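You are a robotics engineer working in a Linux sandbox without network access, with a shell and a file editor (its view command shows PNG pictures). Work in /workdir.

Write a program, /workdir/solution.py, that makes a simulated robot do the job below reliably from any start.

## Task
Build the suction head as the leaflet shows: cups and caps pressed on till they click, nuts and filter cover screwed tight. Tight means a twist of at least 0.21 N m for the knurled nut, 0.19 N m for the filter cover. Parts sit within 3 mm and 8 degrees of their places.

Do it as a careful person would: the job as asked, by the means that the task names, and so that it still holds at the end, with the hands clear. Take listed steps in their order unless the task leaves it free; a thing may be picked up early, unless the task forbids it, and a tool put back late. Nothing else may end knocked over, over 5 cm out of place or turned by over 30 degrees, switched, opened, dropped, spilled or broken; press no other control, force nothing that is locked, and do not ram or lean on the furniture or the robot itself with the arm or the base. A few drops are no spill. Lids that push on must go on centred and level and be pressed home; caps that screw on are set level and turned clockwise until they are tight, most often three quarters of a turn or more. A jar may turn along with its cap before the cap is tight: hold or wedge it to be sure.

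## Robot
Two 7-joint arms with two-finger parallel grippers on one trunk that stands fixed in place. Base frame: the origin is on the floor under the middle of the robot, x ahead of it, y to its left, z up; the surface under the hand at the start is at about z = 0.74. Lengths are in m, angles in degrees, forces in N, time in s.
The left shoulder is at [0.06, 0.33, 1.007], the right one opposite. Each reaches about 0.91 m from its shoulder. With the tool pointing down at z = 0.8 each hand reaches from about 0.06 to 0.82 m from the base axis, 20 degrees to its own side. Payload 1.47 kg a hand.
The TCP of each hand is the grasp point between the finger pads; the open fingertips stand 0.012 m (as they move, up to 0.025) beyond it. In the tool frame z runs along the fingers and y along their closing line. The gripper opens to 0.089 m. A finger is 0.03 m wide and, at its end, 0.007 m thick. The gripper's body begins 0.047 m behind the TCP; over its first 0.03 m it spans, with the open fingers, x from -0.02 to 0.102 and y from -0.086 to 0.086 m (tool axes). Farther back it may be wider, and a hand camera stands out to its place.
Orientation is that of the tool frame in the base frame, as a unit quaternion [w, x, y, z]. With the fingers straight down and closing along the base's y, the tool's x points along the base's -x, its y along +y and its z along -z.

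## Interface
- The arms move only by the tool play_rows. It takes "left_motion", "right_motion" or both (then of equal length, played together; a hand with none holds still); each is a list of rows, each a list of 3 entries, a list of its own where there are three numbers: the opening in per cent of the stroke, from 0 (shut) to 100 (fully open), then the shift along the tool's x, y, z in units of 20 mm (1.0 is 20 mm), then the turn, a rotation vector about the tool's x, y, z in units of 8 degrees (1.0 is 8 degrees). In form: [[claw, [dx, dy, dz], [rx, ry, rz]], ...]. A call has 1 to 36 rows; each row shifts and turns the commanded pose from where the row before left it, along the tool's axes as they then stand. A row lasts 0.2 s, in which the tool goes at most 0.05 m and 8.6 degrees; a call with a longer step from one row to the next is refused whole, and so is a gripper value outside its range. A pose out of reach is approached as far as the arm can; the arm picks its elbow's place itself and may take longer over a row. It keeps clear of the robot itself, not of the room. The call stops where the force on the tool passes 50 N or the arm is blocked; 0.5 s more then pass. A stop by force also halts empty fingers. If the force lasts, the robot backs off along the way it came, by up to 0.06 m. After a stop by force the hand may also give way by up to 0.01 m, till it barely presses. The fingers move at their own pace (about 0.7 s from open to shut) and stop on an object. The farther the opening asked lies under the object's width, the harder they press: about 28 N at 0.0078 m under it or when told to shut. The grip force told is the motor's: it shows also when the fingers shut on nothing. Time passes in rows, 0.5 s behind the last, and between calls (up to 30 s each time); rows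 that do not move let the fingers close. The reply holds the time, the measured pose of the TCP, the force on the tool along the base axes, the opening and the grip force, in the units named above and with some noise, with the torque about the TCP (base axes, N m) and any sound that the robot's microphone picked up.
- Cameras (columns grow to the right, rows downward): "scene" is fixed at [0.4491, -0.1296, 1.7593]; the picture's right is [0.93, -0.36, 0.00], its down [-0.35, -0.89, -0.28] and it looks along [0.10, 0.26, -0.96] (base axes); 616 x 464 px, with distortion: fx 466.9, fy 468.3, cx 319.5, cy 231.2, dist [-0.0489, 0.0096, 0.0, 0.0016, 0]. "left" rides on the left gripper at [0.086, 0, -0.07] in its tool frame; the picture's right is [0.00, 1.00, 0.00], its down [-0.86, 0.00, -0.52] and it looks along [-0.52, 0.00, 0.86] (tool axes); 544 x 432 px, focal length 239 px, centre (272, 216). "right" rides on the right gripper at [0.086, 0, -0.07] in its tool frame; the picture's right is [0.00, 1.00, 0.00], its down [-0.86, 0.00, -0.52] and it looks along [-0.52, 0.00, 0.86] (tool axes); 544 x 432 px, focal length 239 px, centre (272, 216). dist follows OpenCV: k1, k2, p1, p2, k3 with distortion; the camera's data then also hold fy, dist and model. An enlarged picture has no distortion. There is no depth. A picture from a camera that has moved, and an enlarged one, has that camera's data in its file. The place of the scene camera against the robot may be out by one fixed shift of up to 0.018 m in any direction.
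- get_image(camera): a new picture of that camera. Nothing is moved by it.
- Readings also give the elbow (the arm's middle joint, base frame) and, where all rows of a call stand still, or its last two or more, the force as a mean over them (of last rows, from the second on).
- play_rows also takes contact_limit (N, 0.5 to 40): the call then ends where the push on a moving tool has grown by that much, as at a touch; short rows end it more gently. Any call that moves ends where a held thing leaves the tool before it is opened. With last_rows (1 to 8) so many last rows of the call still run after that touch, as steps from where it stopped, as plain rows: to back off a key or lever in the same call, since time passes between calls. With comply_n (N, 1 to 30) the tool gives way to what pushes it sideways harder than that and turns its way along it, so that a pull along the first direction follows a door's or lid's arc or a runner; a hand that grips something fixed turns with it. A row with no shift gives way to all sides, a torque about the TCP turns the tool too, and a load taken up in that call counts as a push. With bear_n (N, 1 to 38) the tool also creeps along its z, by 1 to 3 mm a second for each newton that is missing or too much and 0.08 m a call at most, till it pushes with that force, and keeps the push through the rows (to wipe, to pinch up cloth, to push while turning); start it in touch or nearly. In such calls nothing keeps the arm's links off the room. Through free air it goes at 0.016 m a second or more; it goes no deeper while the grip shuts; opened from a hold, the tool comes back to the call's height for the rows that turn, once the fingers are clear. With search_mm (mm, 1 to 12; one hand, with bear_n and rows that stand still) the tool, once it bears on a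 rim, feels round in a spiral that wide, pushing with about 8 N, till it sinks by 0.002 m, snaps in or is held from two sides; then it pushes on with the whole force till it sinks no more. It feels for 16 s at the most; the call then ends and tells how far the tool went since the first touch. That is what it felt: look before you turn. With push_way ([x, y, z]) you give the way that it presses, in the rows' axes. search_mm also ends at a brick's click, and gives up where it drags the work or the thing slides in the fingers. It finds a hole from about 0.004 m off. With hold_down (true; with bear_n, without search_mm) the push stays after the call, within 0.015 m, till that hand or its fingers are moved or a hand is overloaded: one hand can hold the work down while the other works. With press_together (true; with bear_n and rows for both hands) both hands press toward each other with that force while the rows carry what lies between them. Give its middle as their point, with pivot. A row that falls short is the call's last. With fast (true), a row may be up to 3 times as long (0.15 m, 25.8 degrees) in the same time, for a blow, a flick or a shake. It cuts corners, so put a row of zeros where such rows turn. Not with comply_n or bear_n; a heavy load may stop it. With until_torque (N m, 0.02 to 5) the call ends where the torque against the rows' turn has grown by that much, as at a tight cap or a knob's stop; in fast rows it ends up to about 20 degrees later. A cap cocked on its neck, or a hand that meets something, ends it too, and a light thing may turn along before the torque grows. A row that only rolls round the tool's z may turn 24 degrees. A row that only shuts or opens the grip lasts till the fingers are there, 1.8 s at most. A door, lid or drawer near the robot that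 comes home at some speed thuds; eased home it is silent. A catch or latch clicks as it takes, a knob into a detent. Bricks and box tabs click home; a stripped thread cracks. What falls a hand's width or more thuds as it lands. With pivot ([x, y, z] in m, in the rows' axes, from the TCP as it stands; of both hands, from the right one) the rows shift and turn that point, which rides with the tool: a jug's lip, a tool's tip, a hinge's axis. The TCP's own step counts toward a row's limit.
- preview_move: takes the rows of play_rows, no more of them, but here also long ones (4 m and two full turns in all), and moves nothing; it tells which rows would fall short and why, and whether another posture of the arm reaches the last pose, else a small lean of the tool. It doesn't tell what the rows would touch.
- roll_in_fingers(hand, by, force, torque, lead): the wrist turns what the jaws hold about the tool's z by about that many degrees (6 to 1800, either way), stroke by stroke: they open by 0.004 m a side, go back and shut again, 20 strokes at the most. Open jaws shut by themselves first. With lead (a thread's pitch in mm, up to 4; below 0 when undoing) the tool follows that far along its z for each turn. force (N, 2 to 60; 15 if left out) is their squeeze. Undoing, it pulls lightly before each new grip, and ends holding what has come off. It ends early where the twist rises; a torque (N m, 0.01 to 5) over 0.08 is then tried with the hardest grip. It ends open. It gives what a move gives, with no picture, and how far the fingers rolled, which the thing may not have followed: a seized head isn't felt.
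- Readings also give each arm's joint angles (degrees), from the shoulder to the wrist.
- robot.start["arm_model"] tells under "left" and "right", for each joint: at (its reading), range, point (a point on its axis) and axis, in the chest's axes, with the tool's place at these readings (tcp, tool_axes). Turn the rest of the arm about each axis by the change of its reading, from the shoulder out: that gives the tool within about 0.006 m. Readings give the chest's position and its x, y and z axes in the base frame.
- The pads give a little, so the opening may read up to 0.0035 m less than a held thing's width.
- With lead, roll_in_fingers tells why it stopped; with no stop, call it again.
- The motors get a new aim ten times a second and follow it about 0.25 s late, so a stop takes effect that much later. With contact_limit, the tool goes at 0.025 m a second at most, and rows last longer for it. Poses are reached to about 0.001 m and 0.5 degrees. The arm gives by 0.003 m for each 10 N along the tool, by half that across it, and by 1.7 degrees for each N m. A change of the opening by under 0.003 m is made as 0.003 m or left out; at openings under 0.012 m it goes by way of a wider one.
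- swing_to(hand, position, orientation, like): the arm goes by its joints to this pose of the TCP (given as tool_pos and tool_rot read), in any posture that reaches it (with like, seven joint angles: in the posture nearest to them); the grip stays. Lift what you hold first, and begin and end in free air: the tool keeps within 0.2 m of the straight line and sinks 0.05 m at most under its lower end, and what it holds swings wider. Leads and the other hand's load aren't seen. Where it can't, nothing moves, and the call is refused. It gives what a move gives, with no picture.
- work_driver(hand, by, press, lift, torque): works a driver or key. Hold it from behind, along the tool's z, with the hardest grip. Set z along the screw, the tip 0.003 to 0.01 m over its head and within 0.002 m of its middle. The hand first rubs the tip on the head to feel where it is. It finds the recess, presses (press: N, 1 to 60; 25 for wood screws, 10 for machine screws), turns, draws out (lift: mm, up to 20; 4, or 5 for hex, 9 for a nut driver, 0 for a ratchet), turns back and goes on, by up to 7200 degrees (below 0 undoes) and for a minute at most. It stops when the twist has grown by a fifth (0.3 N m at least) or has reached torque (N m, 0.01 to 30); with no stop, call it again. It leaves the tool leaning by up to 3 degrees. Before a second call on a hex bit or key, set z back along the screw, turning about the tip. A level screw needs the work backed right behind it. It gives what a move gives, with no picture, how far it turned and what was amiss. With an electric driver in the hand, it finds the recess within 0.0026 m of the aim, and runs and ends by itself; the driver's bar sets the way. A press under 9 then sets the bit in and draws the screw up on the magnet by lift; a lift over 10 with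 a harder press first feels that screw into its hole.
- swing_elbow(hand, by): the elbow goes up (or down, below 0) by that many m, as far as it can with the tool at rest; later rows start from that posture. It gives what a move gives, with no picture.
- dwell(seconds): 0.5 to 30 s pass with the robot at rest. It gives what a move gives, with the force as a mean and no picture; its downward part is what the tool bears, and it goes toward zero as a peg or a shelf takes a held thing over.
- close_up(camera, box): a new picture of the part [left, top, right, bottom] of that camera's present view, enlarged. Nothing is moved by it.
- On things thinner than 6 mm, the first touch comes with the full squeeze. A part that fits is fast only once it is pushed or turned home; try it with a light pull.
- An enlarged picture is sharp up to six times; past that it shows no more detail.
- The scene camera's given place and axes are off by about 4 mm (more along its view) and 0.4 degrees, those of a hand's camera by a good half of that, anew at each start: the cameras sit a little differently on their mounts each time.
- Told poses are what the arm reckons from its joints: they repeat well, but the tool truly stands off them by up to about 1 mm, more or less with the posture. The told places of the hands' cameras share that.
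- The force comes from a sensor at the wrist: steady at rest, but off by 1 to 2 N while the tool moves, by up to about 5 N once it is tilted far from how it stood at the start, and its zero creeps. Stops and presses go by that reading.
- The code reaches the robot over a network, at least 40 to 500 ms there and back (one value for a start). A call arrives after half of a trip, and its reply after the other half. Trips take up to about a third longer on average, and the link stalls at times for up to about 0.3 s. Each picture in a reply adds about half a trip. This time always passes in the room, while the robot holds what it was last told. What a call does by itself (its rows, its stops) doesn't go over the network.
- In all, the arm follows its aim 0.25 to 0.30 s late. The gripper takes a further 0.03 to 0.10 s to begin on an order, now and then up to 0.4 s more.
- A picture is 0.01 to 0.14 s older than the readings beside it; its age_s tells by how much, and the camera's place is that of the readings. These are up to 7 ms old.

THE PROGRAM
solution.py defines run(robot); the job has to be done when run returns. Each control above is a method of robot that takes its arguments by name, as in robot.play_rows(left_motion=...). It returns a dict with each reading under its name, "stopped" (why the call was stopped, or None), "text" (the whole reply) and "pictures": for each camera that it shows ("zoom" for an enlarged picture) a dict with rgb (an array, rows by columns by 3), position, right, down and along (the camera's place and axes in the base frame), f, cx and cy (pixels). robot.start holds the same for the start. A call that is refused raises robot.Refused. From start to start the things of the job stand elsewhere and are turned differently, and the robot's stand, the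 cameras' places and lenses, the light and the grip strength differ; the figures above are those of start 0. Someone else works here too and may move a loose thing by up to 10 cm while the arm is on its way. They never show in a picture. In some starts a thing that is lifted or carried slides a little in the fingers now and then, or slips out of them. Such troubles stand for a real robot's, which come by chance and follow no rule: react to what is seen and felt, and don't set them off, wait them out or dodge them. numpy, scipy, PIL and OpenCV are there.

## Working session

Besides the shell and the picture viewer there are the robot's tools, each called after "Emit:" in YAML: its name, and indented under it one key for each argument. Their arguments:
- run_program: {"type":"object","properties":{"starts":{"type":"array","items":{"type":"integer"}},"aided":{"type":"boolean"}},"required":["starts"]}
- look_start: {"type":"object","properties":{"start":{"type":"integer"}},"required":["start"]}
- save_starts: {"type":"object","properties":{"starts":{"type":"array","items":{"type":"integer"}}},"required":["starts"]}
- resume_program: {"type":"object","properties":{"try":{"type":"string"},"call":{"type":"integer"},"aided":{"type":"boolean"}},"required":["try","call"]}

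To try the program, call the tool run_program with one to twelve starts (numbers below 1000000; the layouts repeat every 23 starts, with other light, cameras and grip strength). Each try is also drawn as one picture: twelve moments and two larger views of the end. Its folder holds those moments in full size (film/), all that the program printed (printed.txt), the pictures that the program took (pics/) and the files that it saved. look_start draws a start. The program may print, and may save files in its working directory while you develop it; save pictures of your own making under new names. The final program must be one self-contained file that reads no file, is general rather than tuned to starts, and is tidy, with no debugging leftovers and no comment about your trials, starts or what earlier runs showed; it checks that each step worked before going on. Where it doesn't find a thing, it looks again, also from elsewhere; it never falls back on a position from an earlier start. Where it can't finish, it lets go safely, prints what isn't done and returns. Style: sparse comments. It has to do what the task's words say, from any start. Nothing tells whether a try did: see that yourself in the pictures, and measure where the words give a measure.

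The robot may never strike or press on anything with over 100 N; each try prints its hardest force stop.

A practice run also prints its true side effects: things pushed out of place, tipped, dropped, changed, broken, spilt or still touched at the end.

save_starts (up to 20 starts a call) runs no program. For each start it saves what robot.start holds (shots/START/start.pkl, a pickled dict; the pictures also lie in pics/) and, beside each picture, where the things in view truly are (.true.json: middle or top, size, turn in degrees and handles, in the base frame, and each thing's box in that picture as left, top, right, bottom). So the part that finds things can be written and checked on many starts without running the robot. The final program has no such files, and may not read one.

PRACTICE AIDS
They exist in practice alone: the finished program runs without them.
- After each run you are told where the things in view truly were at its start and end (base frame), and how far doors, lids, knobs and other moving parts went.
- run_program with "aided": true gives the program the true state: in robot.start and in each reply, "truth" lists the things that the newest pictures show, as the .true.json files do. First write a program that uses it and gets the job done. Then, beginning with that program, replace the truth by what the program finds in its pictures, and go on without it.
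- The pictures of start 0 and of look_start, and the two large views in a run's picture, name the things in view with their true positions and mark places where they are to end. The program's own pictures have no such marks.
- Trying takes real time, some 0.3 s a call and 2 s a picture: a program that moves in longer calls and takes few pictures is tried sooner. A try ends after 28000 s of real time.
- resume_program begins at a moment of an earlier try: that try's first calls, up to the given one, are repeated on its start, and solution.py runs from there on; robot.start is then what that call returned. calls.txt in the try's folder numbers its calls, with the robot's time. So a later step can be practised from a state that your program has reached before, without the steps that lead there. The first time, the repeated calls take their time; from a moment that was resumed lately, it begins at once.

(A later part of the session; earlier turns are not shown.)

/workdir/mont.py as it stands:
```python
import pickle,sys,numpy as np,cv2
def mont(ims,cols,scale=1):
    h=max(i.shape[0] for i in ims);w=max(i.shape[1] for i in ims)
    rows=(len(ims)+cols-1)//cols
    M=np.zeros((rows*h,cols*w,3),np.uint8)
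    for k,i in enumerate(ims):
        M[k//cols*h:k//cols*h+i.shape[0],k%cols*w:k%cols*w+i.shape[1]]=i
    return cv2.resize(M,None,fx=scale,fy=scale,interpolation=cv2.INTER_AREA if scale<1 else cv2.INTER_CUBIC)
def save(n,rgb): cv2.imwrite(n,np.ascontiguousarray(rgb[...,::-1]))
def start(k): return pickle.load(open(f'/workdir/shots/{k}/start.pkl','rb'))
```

View /workdir/view/z.png

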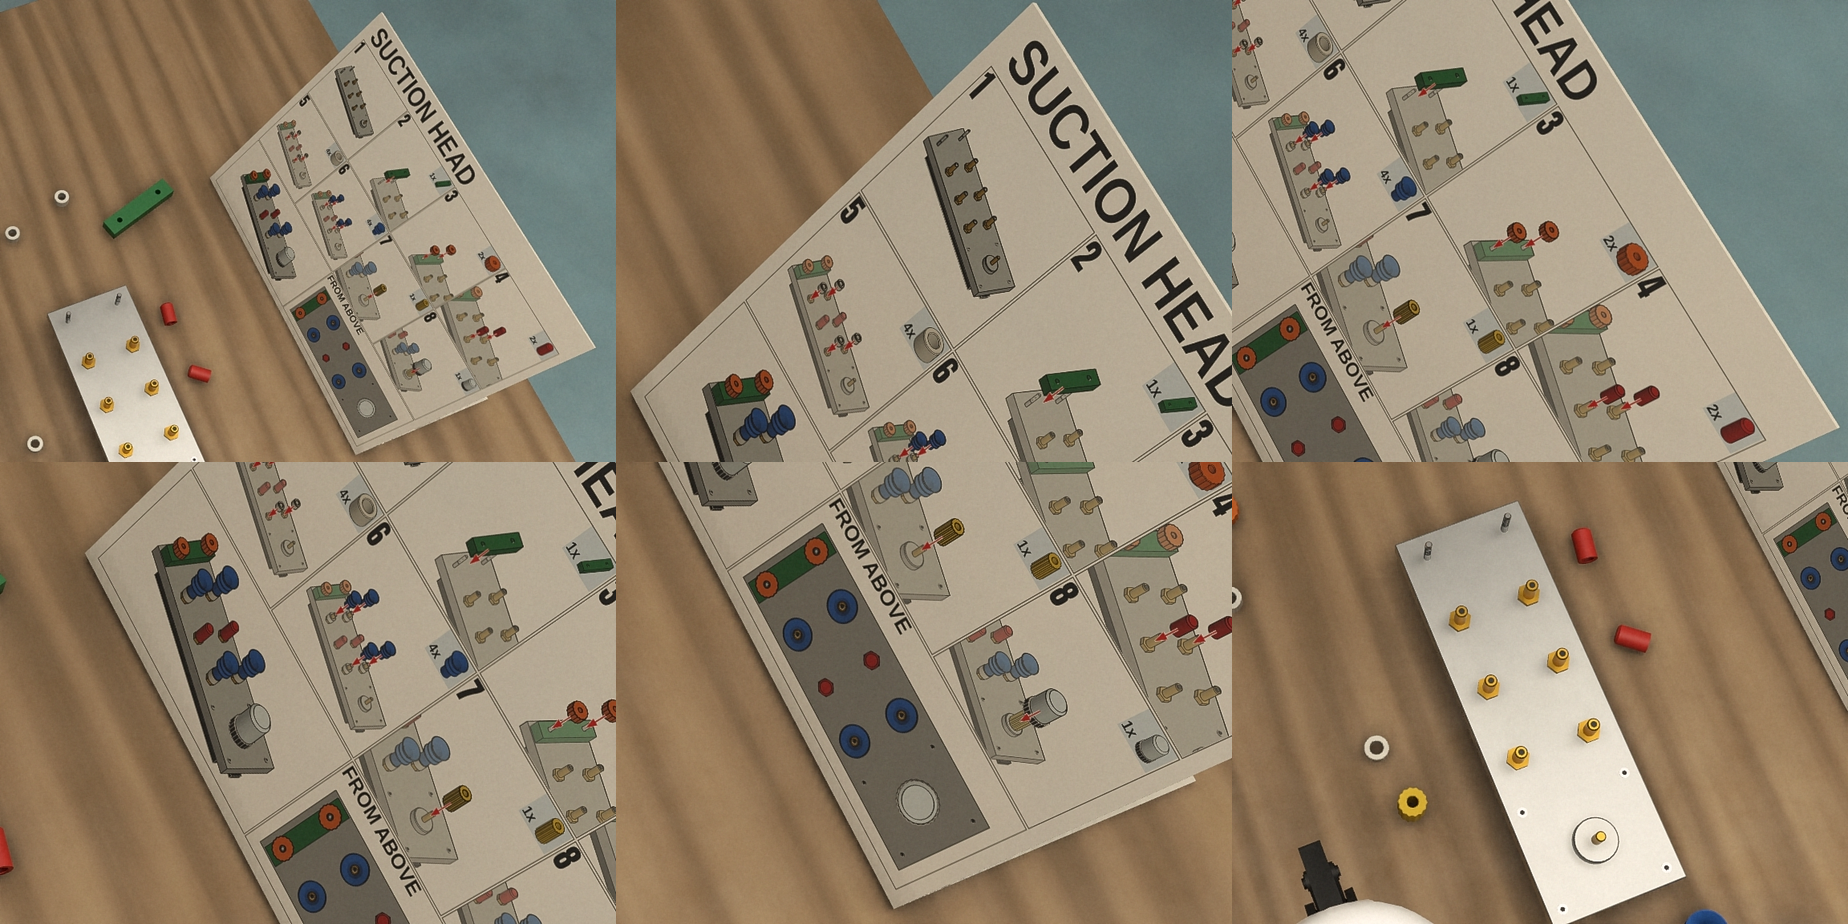

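View /workdir/view/sc0.png

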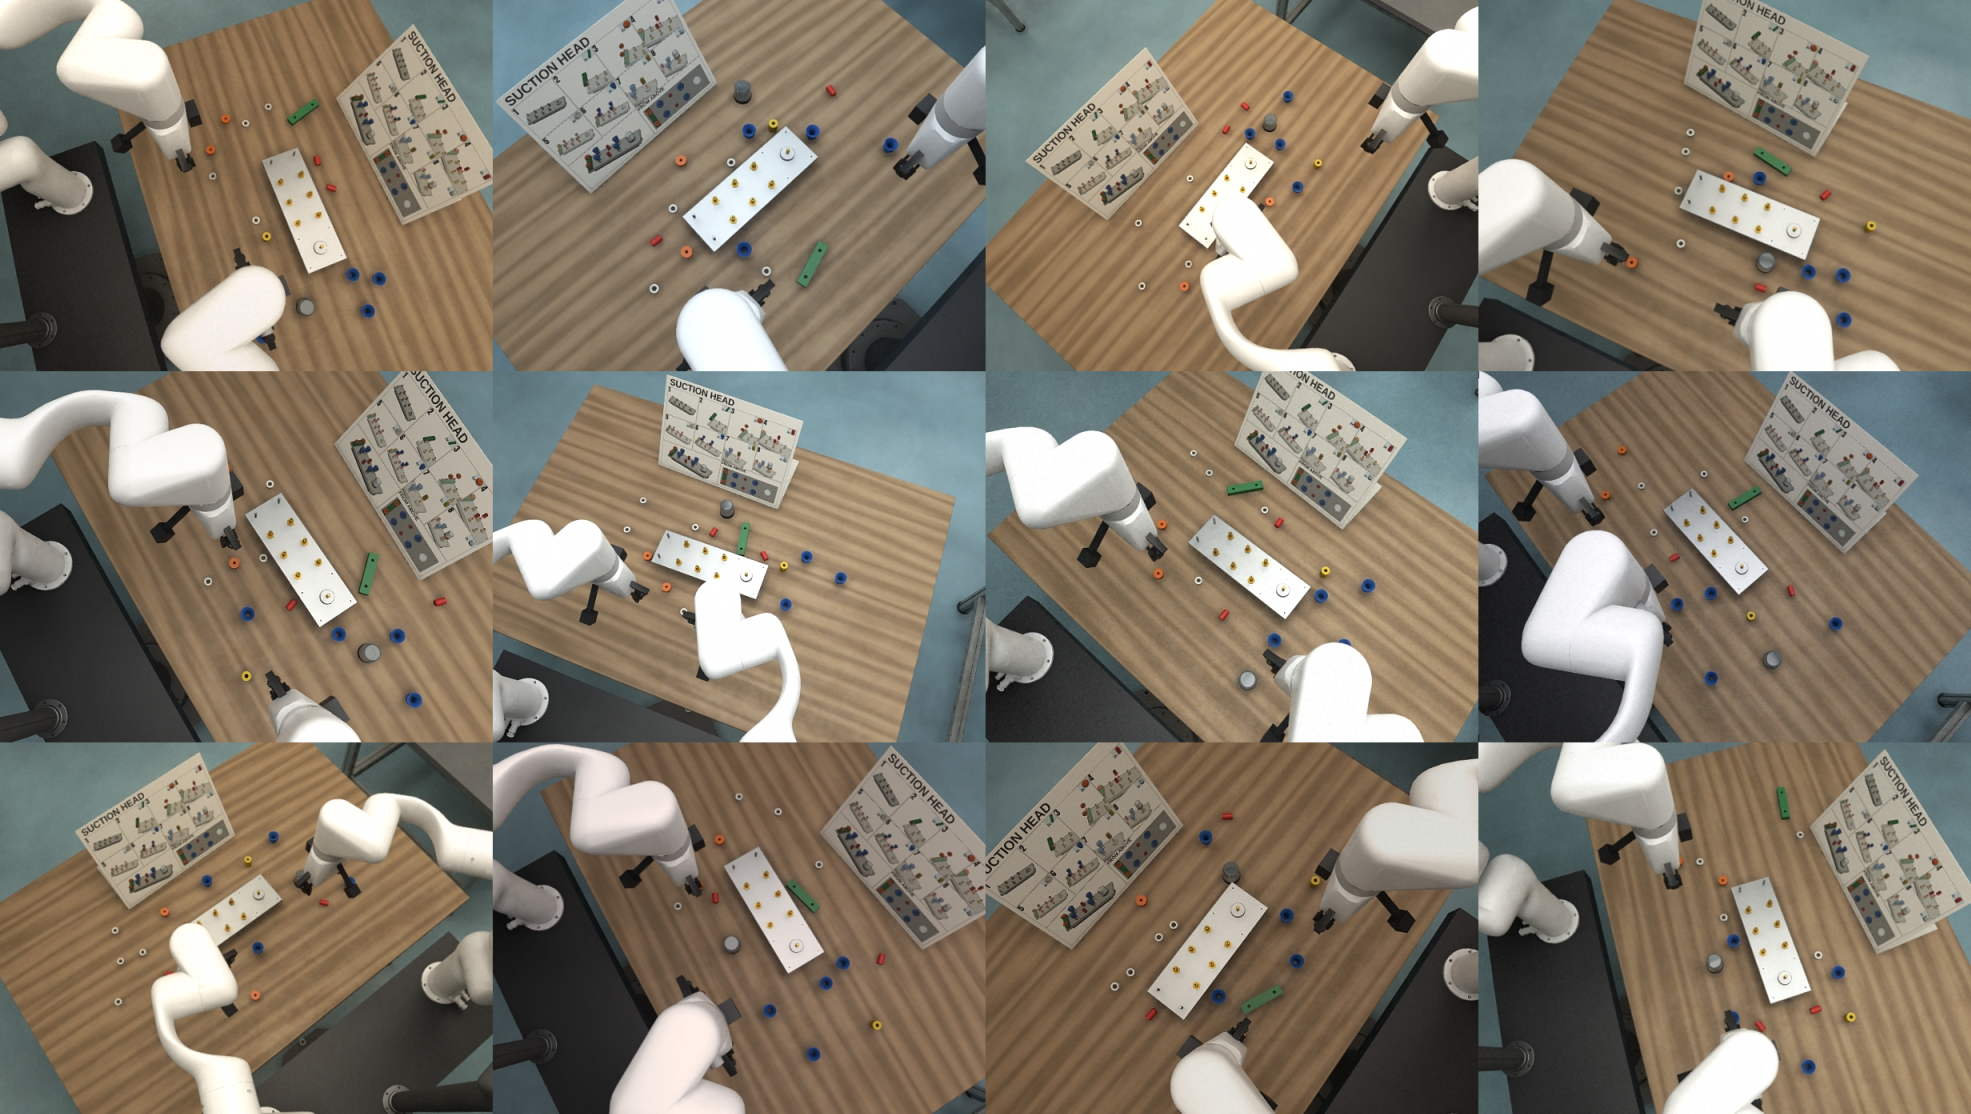

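View /workdir/view/sc1.png

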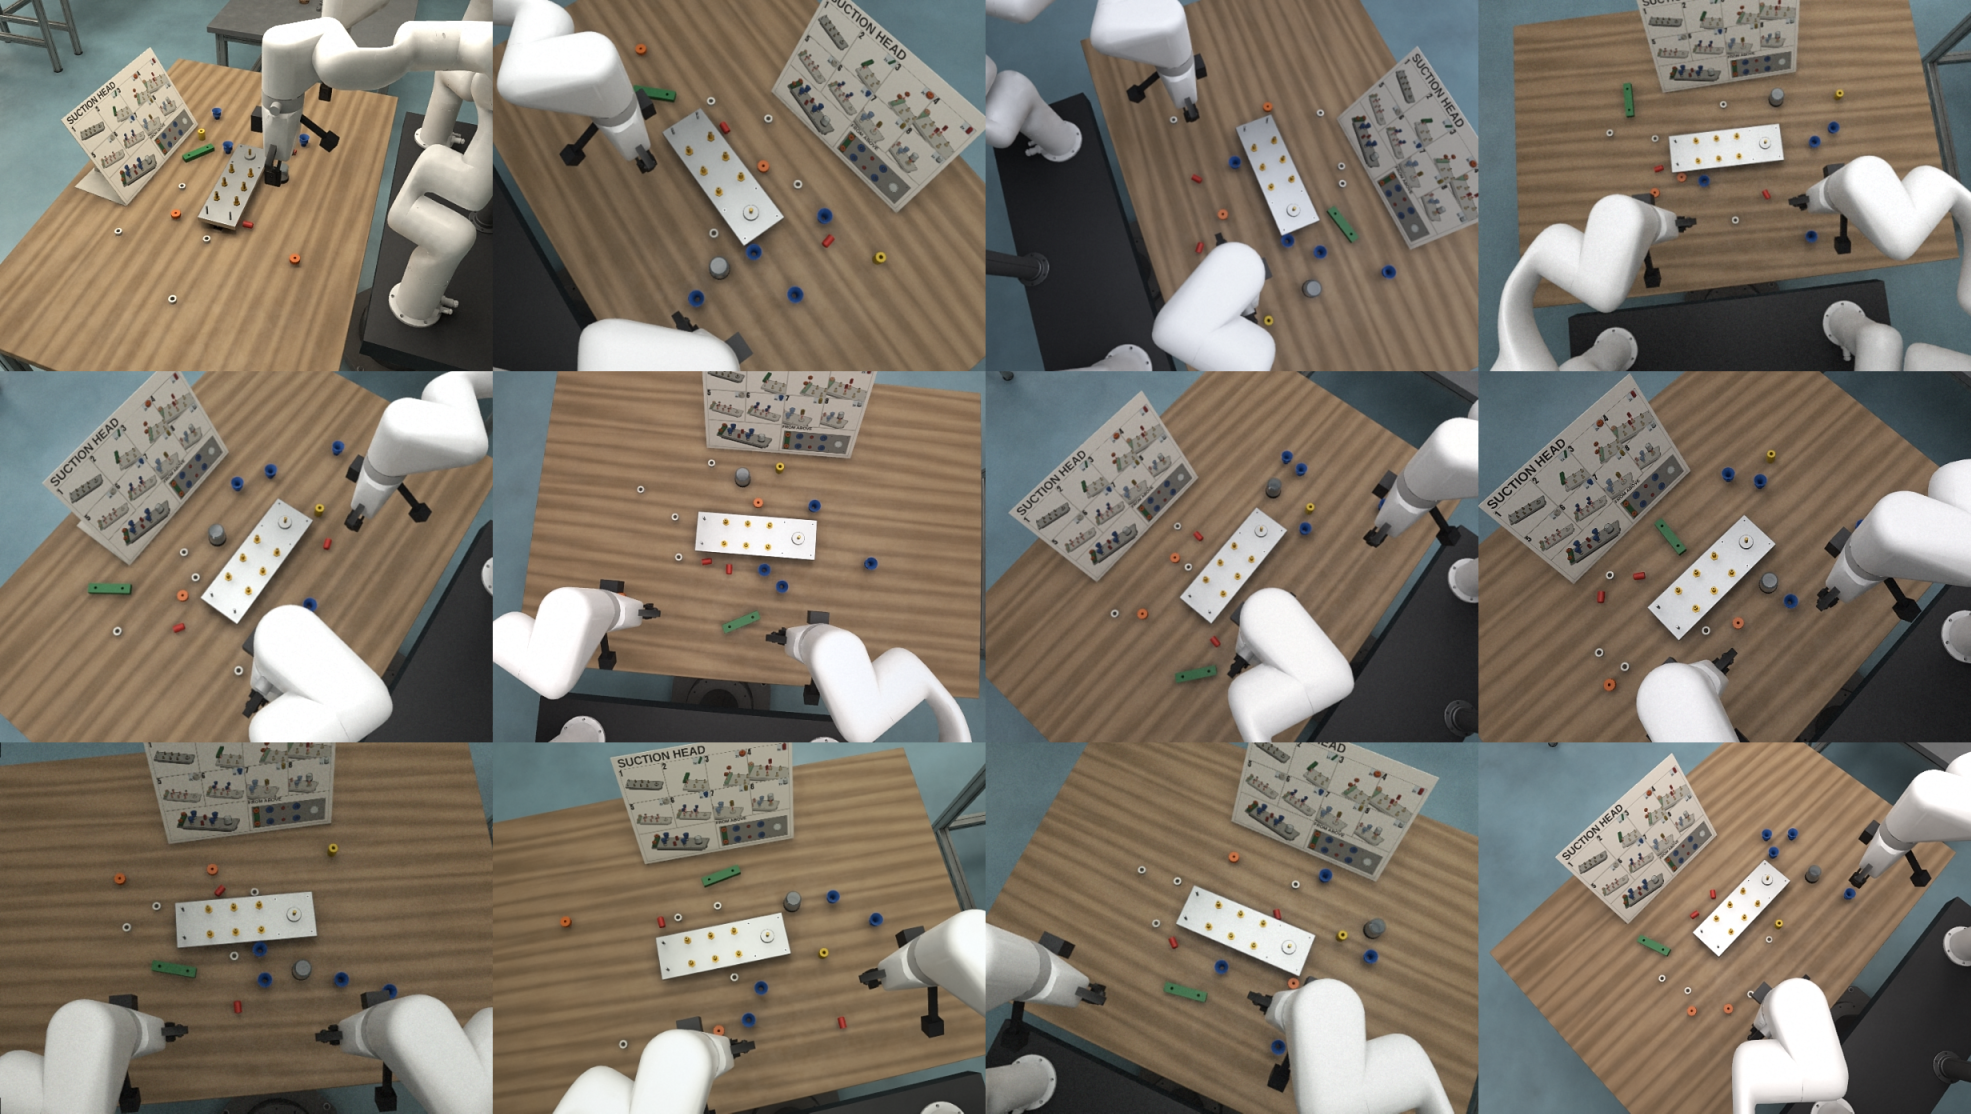

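View /workdir/runs/003_start0/film.png

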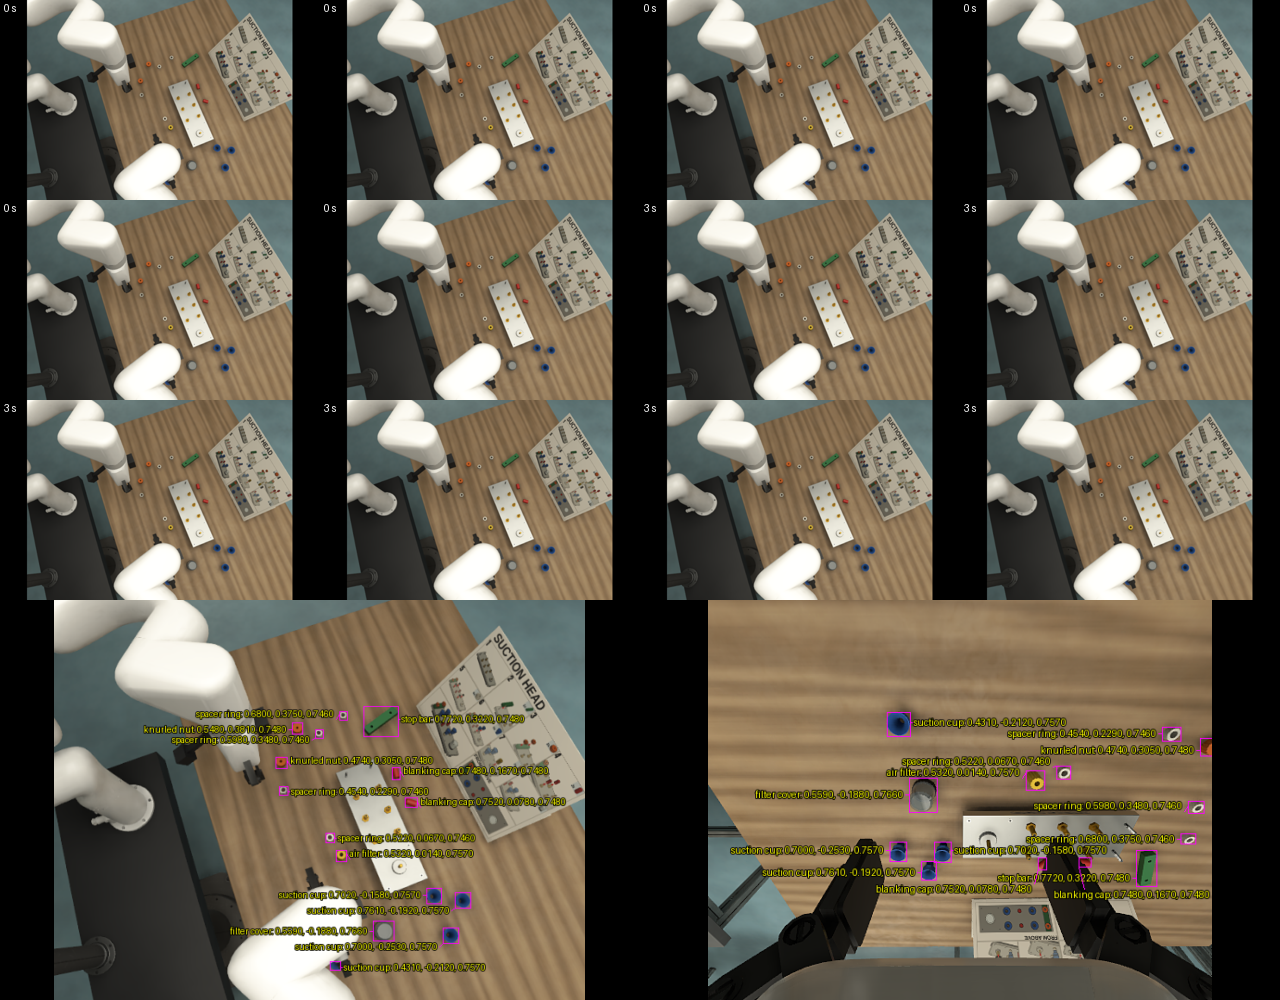

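```bash
cd /workdir; cat > truth.py <<'E'
import json,glob
def truth(k):
    out=[]
    for f in glob.glob(f'/workdir/shots/{k}/pics/*.true.json'):
        for t in json.load(open(f))['things']:
            if not any(o['name']==t['name'] and o['centre']==t['centre'] for o in out): out.append(t)
    return out
E
python3 -c "
from truth import *
from mont import *
import collections
by=collections.defaultdict(list)
for k in range(40):
    T=truth(k); s=start(k)
    for t in T: by[t['name']].append(t)
    P=np.array([t['centre'][:2] for t in T]); D=np.linalg.norm(P[:,None]-P[None],axis=2)+np.eye(len(P))
    print(k,len(T),'mind %.3f'%D.min(),P.min(0),P.max(0),'z',T[0]['foot_top_z'][0],s['left_tool_pos'],s['right_tool_pos'],s['pictures']['scene']['position'],s['pictures']['scene']['f'],s['pictures']['left']['f'],s['pictures']['right']['f'],[(t['yaw']) for t in T if t['name']=='blanking cap'], 'dist' in s['pictures']['left'])
for n,v in by.items():
    P=np.array([t['centre'] for t in v]);print(n,len(v),P.min(0),P.max(0),set((tuple(t['size']),t['tilt']) for t in v), set(k for t in v for k in t))
for k in (0,23): print([(t['name'],t['centre'],t['yaw']) for t in truth(k) if t['name'] in('stop bar','air filter')])
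"
```

```text
0 15 mind 0.054 [ 0.431 -0.253] [0.772 0.381] z 0.74 [0.4131, 0.2084, 1.0629] [0.4475, -0.1184, 1.0409] [ 0.4491 -0.1296  1.7593] 466.9 238.8 238.8 [141.0, 80.0] False
1 15 mind 0.063 [ 0.429 -0.28 ] [0.849 0.365] z 0.74 [0.4552, 0.2845, 1.0505] [0.4372, -0.1496, 1.0353] [0.4352 0.2553 1.7236] 538.0 238.8 238.8 [86.0, 167.0] False
2 15 mind 0.063 [ 0.437 -0.283] [0.764 0.462] z 0.74 [0.469, 0.2153, 1.0085] [0.3601, -0.1537, 1.0921] [0.3944 0.288  1.7819] 431.4 238.8 238.8 [100.0, -7.0] False
3 15 mind 0.057 [ 0.381 -0.344] [0.761 0.182] z 0.74 [0.3641, 0.1442, 1.1044] [0.3519, -0.1715, 1.1049] [ 0.3199 -0.1345  1.8008] 533.8 238.8 238.8 [93.0, 155.0] False
4 15 mind 0.073 [ 0.342 -0.418] [0.833 0.307] z 0.74 [0.451, 0.1036, 1.0463] [0.3842, -0.258, 1.1143] [ 0.3771 -0.1678  1.8126] 546.7 238.8 238.8 [17.0, 163.0] False
5 15 mind 0.058 [ 0.445 -0.375] [0.79  0.286] z 0.74 [0.3776, 0.1033, 1.0894] [0.3595, -0.1551, 1.094] [ 0.1689 -0.2604  2.1037] 602.5 238.8 238.8 [46.0, -10.0] False
6 15 mind 0.055 [ 0.373 -0.266] [0.786 0.41 ] z 0.74 [0.4262, 0.1809, 1.0634] [0.4029, -0.2274, 1.0559] [ 0.3343 -0.17    1.7559] 499.4 238.8 238.8 [-175.0, 2.0] False
7 15 mind 0.072 [ 0.353 -0.44 ] [0.76  0.374] z 0.74 [0.3818, 0.0875, 1.0775] [0.3465, -0.1825, 1.1143] [ 0.3902 -0.3706  1.7708] 476.5 238.8 238.8 [67.0, -10.0] False
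8 15 mind 0.070 [ 0.365 -0.319] [0.785 0.453] z 0.74 [0.3942, 0.2424, 1.0755] [0.4422, -0.1365, 1.0522] [0.1218 0.3162 2.1225] 602.5 238.8 238.8 [-128.0, 38.0] False
9 15 mind 0.057 [ 0.387 -0.388] [0.779 0.328] z 0.74 [0.4459, 0.1223, 1.0296] [0.3544, -0.1674, 1.1012] [ 0.4302 -0.1725  1.8065] 503.1 238.8 238.8 [42.0, -116.0] False
10 15 mind 0.047 [ 0.416 -0.306] [0.811 0.204] z 0.74 [0.4334, 0.162, 1.026] [0.4287, -0.1742, 1.0752] [0.4561 0.0789 1.7808] 536.1 238.8 238.8 [-94.0, 41.0] False
11 15 mind 0.061 [ 0.432 -0.234] [0.795 0.492] z 0.74 [0.4053, 0.223, 1.0907] [0.4309, -0.1682, 1.0281] [ 0.43   -0.1648  1.7937] 506.6 238.8 238.8 [-69.0, 0.0] False
12 15 mind 0.058 [ 0.37  -0.224] [0.852 0.506] z 0.74 [0.4064, 0.3502, 1.1145] [0.3884, -0.0519, 1.0516] [0.2209 1.0618 1.7532] 602.5 238.8 238.8 [-7.0, -177.0] False
13 15 mind 0.053 [ 0.4   -0.407] [0.778 0.354] z 0.74 [0.4628, 0.0048, 1.0197] [0.3741, -0.3811, 1.0689] [ 0.4342 -0.3785  1.8056] 602.5 238.8 238.8 [85.0, -168.0] False
14 15 mind 0.051 [ 0.335 -0.353] [0.798 0.266] z 0.74 [0.431, 0.1696, 1.0129] [0.3929, -0.2459, 1.0596] [ 0.3924 -0.289   1.7984] 490.5 238.8 238.8 [-50.0, 51.0] False
15 15 mind 0.069 [ 0.316 -0.411] [0.793 0.297] z 0.74 [0.3768, 0.1071, 1.0955] [0.394, -0.2429, 1.072] [ 0.3361 -0.0634  1.8687] 471.5 238.8 238.8 [-78.0, -158.0] False
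16 15 mind 0.056 [ 0.402 -0.398] [0.861 0.343] z 0.74 [0.4028, 0.2281, 1.076] [0.4407, -0.1413, 1.0069] [0.4029 0.296  1.7795] 536.2 238.8 238.8 [-122.0, 106.0] False
17 15 mind 0.065 [ 0.412 -0.421] [0.856 0.262] z 0.74 [0.4356, 0.1586, 1.0113] [0.4091, -0.2165, 1.033] [ 0.4737 -0.1045  1.7877] 468.9 238.8 238.8 [-177.0, -77.0] False
18 15 mind 0.045 [ 0.374 -0.356] [0.801 0.357] z 0.74 [0.4228, 0.1877, 1.0642] [0.3682, -0.1341, 1.0869] [0.4048 0.2441 1.7725] 475.2 238.8 238.8 [171.0, 169.0] False
19 15 mind 0.052 [ 0.424 -0.354] [0.788 0.349] z 0.74 [0.4219, 0.1908, 1.0755] [0.3755, -0.1111, 1.0867] [0.3845 0.1428 1.7907] 537.6 238.8 238.8 [135.0, 54.0] False
20 15 mind 0.059 [ 0.45  -0.267] [0.813 0.353] z 0.74 [0.3984, 0.2356, 1.0587] [0.3714, -0.1245, 1.0726] [0.3934 0.0459 1.8239] 570.1 238.8 238.8 [134.0, 2.0] False
21 15 mind 0.046 [ 0.354 -0.303] [0.797 0.498] z 0.74 [0.3569, 0.1618, 1.0998] [0.4201, -0.1941, 1.0875] [0.3784 0.077  1.8168] 520.9 238.8 238.8 [0.0, 5.0] False
22 15 mind 0.069 [ 0.373 -0.309] [0.813 0.317] z 0.74 [0.3413, 0.1924, 1.112] [0.4342, -0.1608, 1.0649] [ 0.3842 -0.0824  1.7568] 506.8 238.8 238.8 [-131.0, -146.0] False
23 15 mind 0.054 [ 0.431 -0.253] [0.772 0.381] z 0.74 [0.391, 0.2464, 1.05] [0.4402, -0.1423, 1.0513] [0.4438 0.2968 1.749 ] 414.5 238.8 238.8 [141.0, 80.0] False
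24 15 mind 0.063 [ 0.429 -0.28 ] [0.849 0.365] z 0.74 [0.4779, 0.255, 1.0187] [0.4506, -0.1071, 1.0238] [ 0.2509 -0.253   2.0245] 602.5 238.8 238.8 [86.0, 167.0] False
25 15 mind 0.063 [ 0.437 -0.283] [0.764 0.462] z 0.74 [0.4131, 0.2094, 1.0721] [0.427, -0.1785, 1.0695] [ 0.3492 -0.1282  1.7715] 468.3 238.8 238.8 [100.0, -7.0] False
26 15 mind 0.057 [ 0.381 -0.344] [0.761 0.182] z 0.74 [0.3783, 0.0981, 1.0756] [0.4185, -0.1985, 1.0405] [0.3234 0.3231 2.0928] 602.5 238.8 238.8 [93.0, 155.0] False
27 15 mind 0.073 [ 0.342 -0.418] [0.833 0.307] z 0.74 [0.3849, 0.0707, 1.1003] [0.4019, -0.2304, 1.1044] [ 0.3328 -0.2137  1.7985] 548.4 238.8 238.8 [17.0, 163.0] False
28 15 mind 0.058 [ 0.445 -0.375] [0.79  0.286] z 0.74 [0.3731, 0.1181, 1.1092] [0.3503, -0.1751, 1.1108] [ 0.1592 -0.1824  2.1124] 602.5 238.8 238.8 [46.0, -10.0] False
29 15 mind 0.055 [ 0.373 -0.266] [0.786 0.41 ] z 0.74 [0.437, 0.1496, 1.0067] [0.4353, -0.2559, 1.0269] [0.4237 0.051  1.8077] 481.0 238.8 238.8 [-175.0, 2.0] False
30 15 mind 0.072 [ 0.354 -0.439] [0.76  0.374] z 0.74 [0.456, 0.0766, 1.0235] [0.4718, -0.3527, 1.0688] [0.1571 0.203  2.1136] 602.5 238.8 238.8 [67.0, -10.0] False
31 15 mind 0.070 [ 0.365 -0.319] [0.785 0.453] z 0.74 [0.3382, 0.6184, 1.0276] [0.4205, -0.1939, 1.035] [0.1913 0.0973 1.8669] 534.8 238.8 238.8 [-128.0, 37.0] False
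32 15 mind 0.057 [ 0.387 -0.388] [0.779 0.328] z 0.74 [0.366, 0.1395, 1.1032] [0.4225, -0.1896, 1.0244] [ 0.4514 -0.2005  1.8031] 500.1 238.8 238.8 [42.0, -116.0] False
33 15 mind 0.047 [ 0.416 -0.306] [0.811 0.204] z 0.74 [0.3659, 0.1378, 1.0855] [0.3974, -0.2367, 1.0504] [0.4211 0.1834 1.7545] 529.6 238.8 238.8 [-94.0, 41.0] False
34 15 mind 0.061 [ 0.432 -0.234] [0.795 0.492] z 0.74 [0.3917, 0.2461, 1.1066] [0.4408, -0.1406, 1.0375] [0.3505 0.7845 1.5663] 508.1 238.8 238.8 [-69.0, 0.0] False
35 15 mind 0.058 [ 0.37  -0.224] [0.852 0.506] z 0.74 [0.4117, 0.3353, 1.0312] [0.3885, -0.0477, 1.0532] [ 0.3047 -0.5146  1.5351] 502.7 238.8 238.8 [-7.0, -177.0] False
36 15 mind 0.053 [ 0.4   -0.407] [0.778 0.354] z 0.74 [0.3903, 0.0257, 1.0937] [0.4244, -0.4301, 1.0147] [ 0.4072 -0.2171  1.8499] 497.6 238.8 238.8 [85.0, -168.0] False
37 15 mind 0.052 [ 0.335 -0.353] [0.798 0.266] z 0.74 [0.4271, 0.1784, 1.0727] [0.3559, -0.1634, 1.091] [ 0.4738 -0.7678  1.4798] 533.1 238.8 238.8 [-50.0, 51.0] False
38 15 mind 0.069 [ 0.316 -0.411] [0.793 0.297] z 0.74 [0.3779, 0.1029, 1.0815] [0.3902, -0.2489, 1.1146] [0.3539 0.0734 1.8615] 520.5 238.8 238.8 [-78.0, -158.0] False
39 15 mind 0.057 [ 0.402 -0.398] [0.861 0.343] z 0.74 [0.4562, 0.2331, 1.094] [0.3626, -0.1483, 1.1126] [0.3083 1.1778 1.2271] 602.5 238.8 238.8 [-122.0, 106.0] False
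spacer ring 160 [ 0.382 -0.166  0.746] [0.856 0.506 0.746] {((0.02, 0.02, 0.012), 0)} {'foot_top_z', 'yaw', 'box', 'name', 'size', 'centre', 'tilt'}
stop bar 40 [ 0.403 -0.195  0.748] [0.861 0.492 0.748] {((0.024, 0.106, 0.016), 0)} {'foot_top_z', 'yaw', 'box', 'name', 'size', 'centre', 'tilt'}
air filter 40 [ 0.342 -0.411  0.757] [0.853 0.014 0.757] {((0.023, 0.023, 0.034), 0)} {'foot_top_z', 'yaw', 'box', 'name', 'size', 'centre', 'tilt'}
suction cup 160 [ 0.316 -0.44   0.757] [0.813 0.161 0.758] {((0.034, 0.032, 0.034), 0), ((0.034, 0.032, 0.034), 2)} {'foot_top_z', 'yaw', 'box', 'name', 'size', 'centre', 'tilt'}
blanking cap 80 [ 0.335 -0.311  0.748] [0.833 0.293 0.748] {((0.017, 0.017, 0.027), 90)} {'foot_top_z', 'yaw', 'box', 'name', 'size', 'centre', 'tilt'}
knurled nut 80 [ 0.365 -0.16   0.748] [0.819 0.498 0.748] {((0.028, 0.028, 0.017), 0)} {'foot_top_z', 'yaw', 'box', 'name', 'size', 'centre', 'tilt'}
filter cover 40 [ 0.373 -0.396  0.766] [0.849 0.079 0.766] {((0.046, 0.046, 0.053), 0)} {'foot_top_z', 'yaw', 'box', 'name', 'size', 'centre', 'tilt'}
[('stop bar', [0.772, 0.322, 0.748], -73.0), ('air filter', [0.532, 0.014, 0.757], -126.0)]
[('stop bar', [0.772, 0.322, 0.748], -73.0), ('air filter', [0.532, 0.014, 0.757], -126.0)]
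```

```bash
cd /workdir; cat > geo0.py <<'E'
import numpy as np,cv2
def proj(pic,P):
    P=np.asarray(P,float);d=P-pic['position']
    x=d@pic['right']/(d@pic['along']);y=d@pic['down']/(d@pic['along'])
    if 'dist' in pic:
        k1,k2,p1,p2,k3=pic['dist'];r2=x*x+y*y;k=1+k1*r2+k2*r2**2+k3*r2**3
        x,y=x*k+2*p1*x*y+p2*(r2+2*x*x),y*k+p1*(r2+2*y*y)+2*p2*x*y
    return np.stack([pic['cx']+pic['f']*x,pic['cy']+pic.get('fy',pic['f'])*y],-1)
def top(pic,z,x0=0.25,x1=1.15,y0=-0.55,y1=0.6,res=0.002):
    X,Y=np.meshgrid(np.arange(x1,x0,-res),np.arange(y1,y0,-res),indexing='ij')
    uv=proj(pic,np.stack([X,Y,np.full_like(X,z)],-1)).astype(np.float32)
    return cv2.remap(pic['rgb'],uv[...,0],uv[...,1],cv2.INTER_CUBIC)
E
python3 -c "
from truth import *
from mont import *
from geo0 import *
ims=[]
for k in range(23):
    s=start(k);im=top(s['pictures']['scene'],0.75)
    for sy in (0.33,-0.33): cv2.circle(im,(int((0.6-sy)/.002),int((1.15-0.06)/.002)),int(0.72/.002),(255,255,0) if sy>0 else (0,255,255),1)
    for t in truth(k): cv2.circle(im,(int((0.6-t['centre'][1])/.002),int((1.15-t['centre'][0])/.002)),12,(255,0,255),1)
    cv2.putText(im,str(k),(5,30),0,1,(255,0,0),2)
    ims.append(im)
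    for t in truth(k):
        c=np.array(t['centre'][:2]);dl=np.linalg.norm(c-[.06,.33]);dr=np.linalg.norm(c-[.06,-.33])
        if min(dl,dr)>0.70: print(k,t['name'],c,round(dl,3),round(dr,3))
save('view/t0.png',mont(ims[:12],4,.85));save('view/t1.png',mont(ims[12:],4,.85))
"
```

```text
0 stop bar [0.772 0.322] 0.712 0.965
0 suction cup [ 0.761 -0.192] 0.874 0.714
0 blanking cap [0.752 0.078] 0.736 0.803
0 blanking cap [0.748 0.167] 0.707 0.849
1 spacer ring [0.733 0.04 ] 0.733 0.768
1 air filter [ 0.731 -0.099] 0.796 0.71
1 suction cup [ 0.759 -0.043] 0.792 0.756
1 knurled nut [0.819 0.125] 0.786 0.885
1 filter cover [ 0.849 -0.106] 0.901 0.82
2 spacer ring [0.764 0.331] 0.704 0.966
2 blanking cap [ 0.74  -0.071] 0.789 0.728
3 spacer ring [0.752 0.182] 0.708 0.861
3 stop bar [ 0.761 -0.05 ] 0.797 0.755
3 suction cup [ 0.697 -0.038] 0.736 0.701
4 blanking cap [ 0.833 -0.274] 0.981 0.775
5 stop bar [ 0.718 -0.061] 0.765 0.711
5 blanking cap [0.709 0.033] 0.714 0.744
5 filter cover [0.79 0.02] 0.793 0.81
6 spacer ring [0.765 0.122] 0.735 0.837
6 spacer ring [0.781 0.41 ] 0.725 1.033
6 stop bar [0.786 0.212] 0.736 0.906
6 suction cup [ 0.754 -0.228] 0.891 0.701
6 blanking cap [0.759 0.067] 0.747 0.804
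7 spacer ring [ 0.712 -0.054] 0.757 0.708
7 stop bar [ 0.76  -0.001] 0.774 0.773
8 spacer ring [0.785 0.345] 0.725 0.991
8 suction cup [0.741 0.029] 0.745 0.77
9 spacer ring [0.775 0.044] 0.77 0.807
9 spacer ring [0.759 0.233] 0.706 0.898
9 stop bar [ 0.691 -0.008] 0.716 0.708
9 blanking cap [ 0.779 -0.256] 0.928 0.723
10 spacer ring [0.719 0.048] 0.717 0.76
10 spacer ring [0.709 0.002] 0.727 0.729
10 suction cup [ 0.78  -0.221] 0.907 0.728
10 blanking cap [ 0.777 -0.306] 0.958 0.717
10 knurled nut [0.811 0.002] 0.82 0.821
11 spacer ring [0.795 0.374] 0.736 1.018
11 spacer ring [0.712 0.02 ] 0.722 0.74
11 stop bar [0.785 0.492] 0.743 1.096
11 suction cup [ 0.739 -0.042] 0.774 0.738
12 spacer ring [0.852 0.36 ] 0.793 1.05
12 spacer ring [0.76  0.144] 0.724 0.845
12 stop bar [ 0.774 -0.012] 0.792 0.782
12 air filter [ 0.796 -0.091] 0.848 0.774
12 suction cup [ 0.79  -0.213] 0.91 0.739
13 spacer ring [0.778 0.008] 0.787 0.794
13 air filter [ 0.772 -0.407] 1.025 0.716
14 spacer ring [ 0.764 -0.092] 0.821 0.743
14 spacer ring [ 0.783 -0.045] 0.814 0.777
14 spacer ring [0.798 0.127] 0.765 0.868
14 suction cup [ 0.765 -0.353] 0.982 0.705
15 spacer ring [ 0.743 -0.057] 0.785 0.736
15 stop bar [0.793 0.232] 0.74 0.924
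16 spacer ring [0.77  0.091] 0.749 0.825
16 spacer ring [0.774 0.343] 0.714 0.981
16 stop bar [0.861 0.275] 0.803 1.004
16 suction cup [ 0.772 -0.143] 0.855 0.736
16 filter cover [0.726 0.008] 0.74 0.747
17 spacer ring [0.856 0.044] 0.846 0.879
17 spacer ring [0.763 0.241] 0.709 0.906
17 air filter [ 0.853 -0.153] 0.929 0.813
17 knurled nut [ 0.748 -0.099] 0.811 0.726
17 filter cover [ 0.816 -0.05 ] 0.846 0.806
18 spacer ring [0.801 0.063] 0.788 0.839
18 spacer ring [0.769 0.357] 0.71 0.987
18 blanking cap [0.735 0.048] 0.732 0.774
18 knurled nut [0.743 0.138] 0.709 0.828
19 spacer ring [0.788 0.177] 0.744 0.887
19 stop bar [0.754 0.002] 0.768 0.769
19 suction cup [ 0.765 -0.218] 0.893 0.714
19 blanking cap [0.762 0.229] 0.709 0.897
19 blanking cap [0.734 0.127] 0.704 0.814
20 spacer ring [0.723 0.022] 0.731 0.751
20 air filter [ 0.813 -0.182] 0.911 0.767
20 blanking cap [0.734 0.107] 0.71 0.803
20 knurled nut [0.787 0.353] 0.727 0.998
20 knurled nut [0.791 0.122] 0.76 0.859
21 stop bar [0.797 0.069] 0.782 0.838
21 knurled nut [0.753 0.498] 0.713 1.08
22 spacer ring [ 0.768 -0.071] 0.814 0.754
22 suction cup [ 0.813 -0.133] 0.884 0.778
22 knurled nut [0.773 0.106] 0.747 0.836
```

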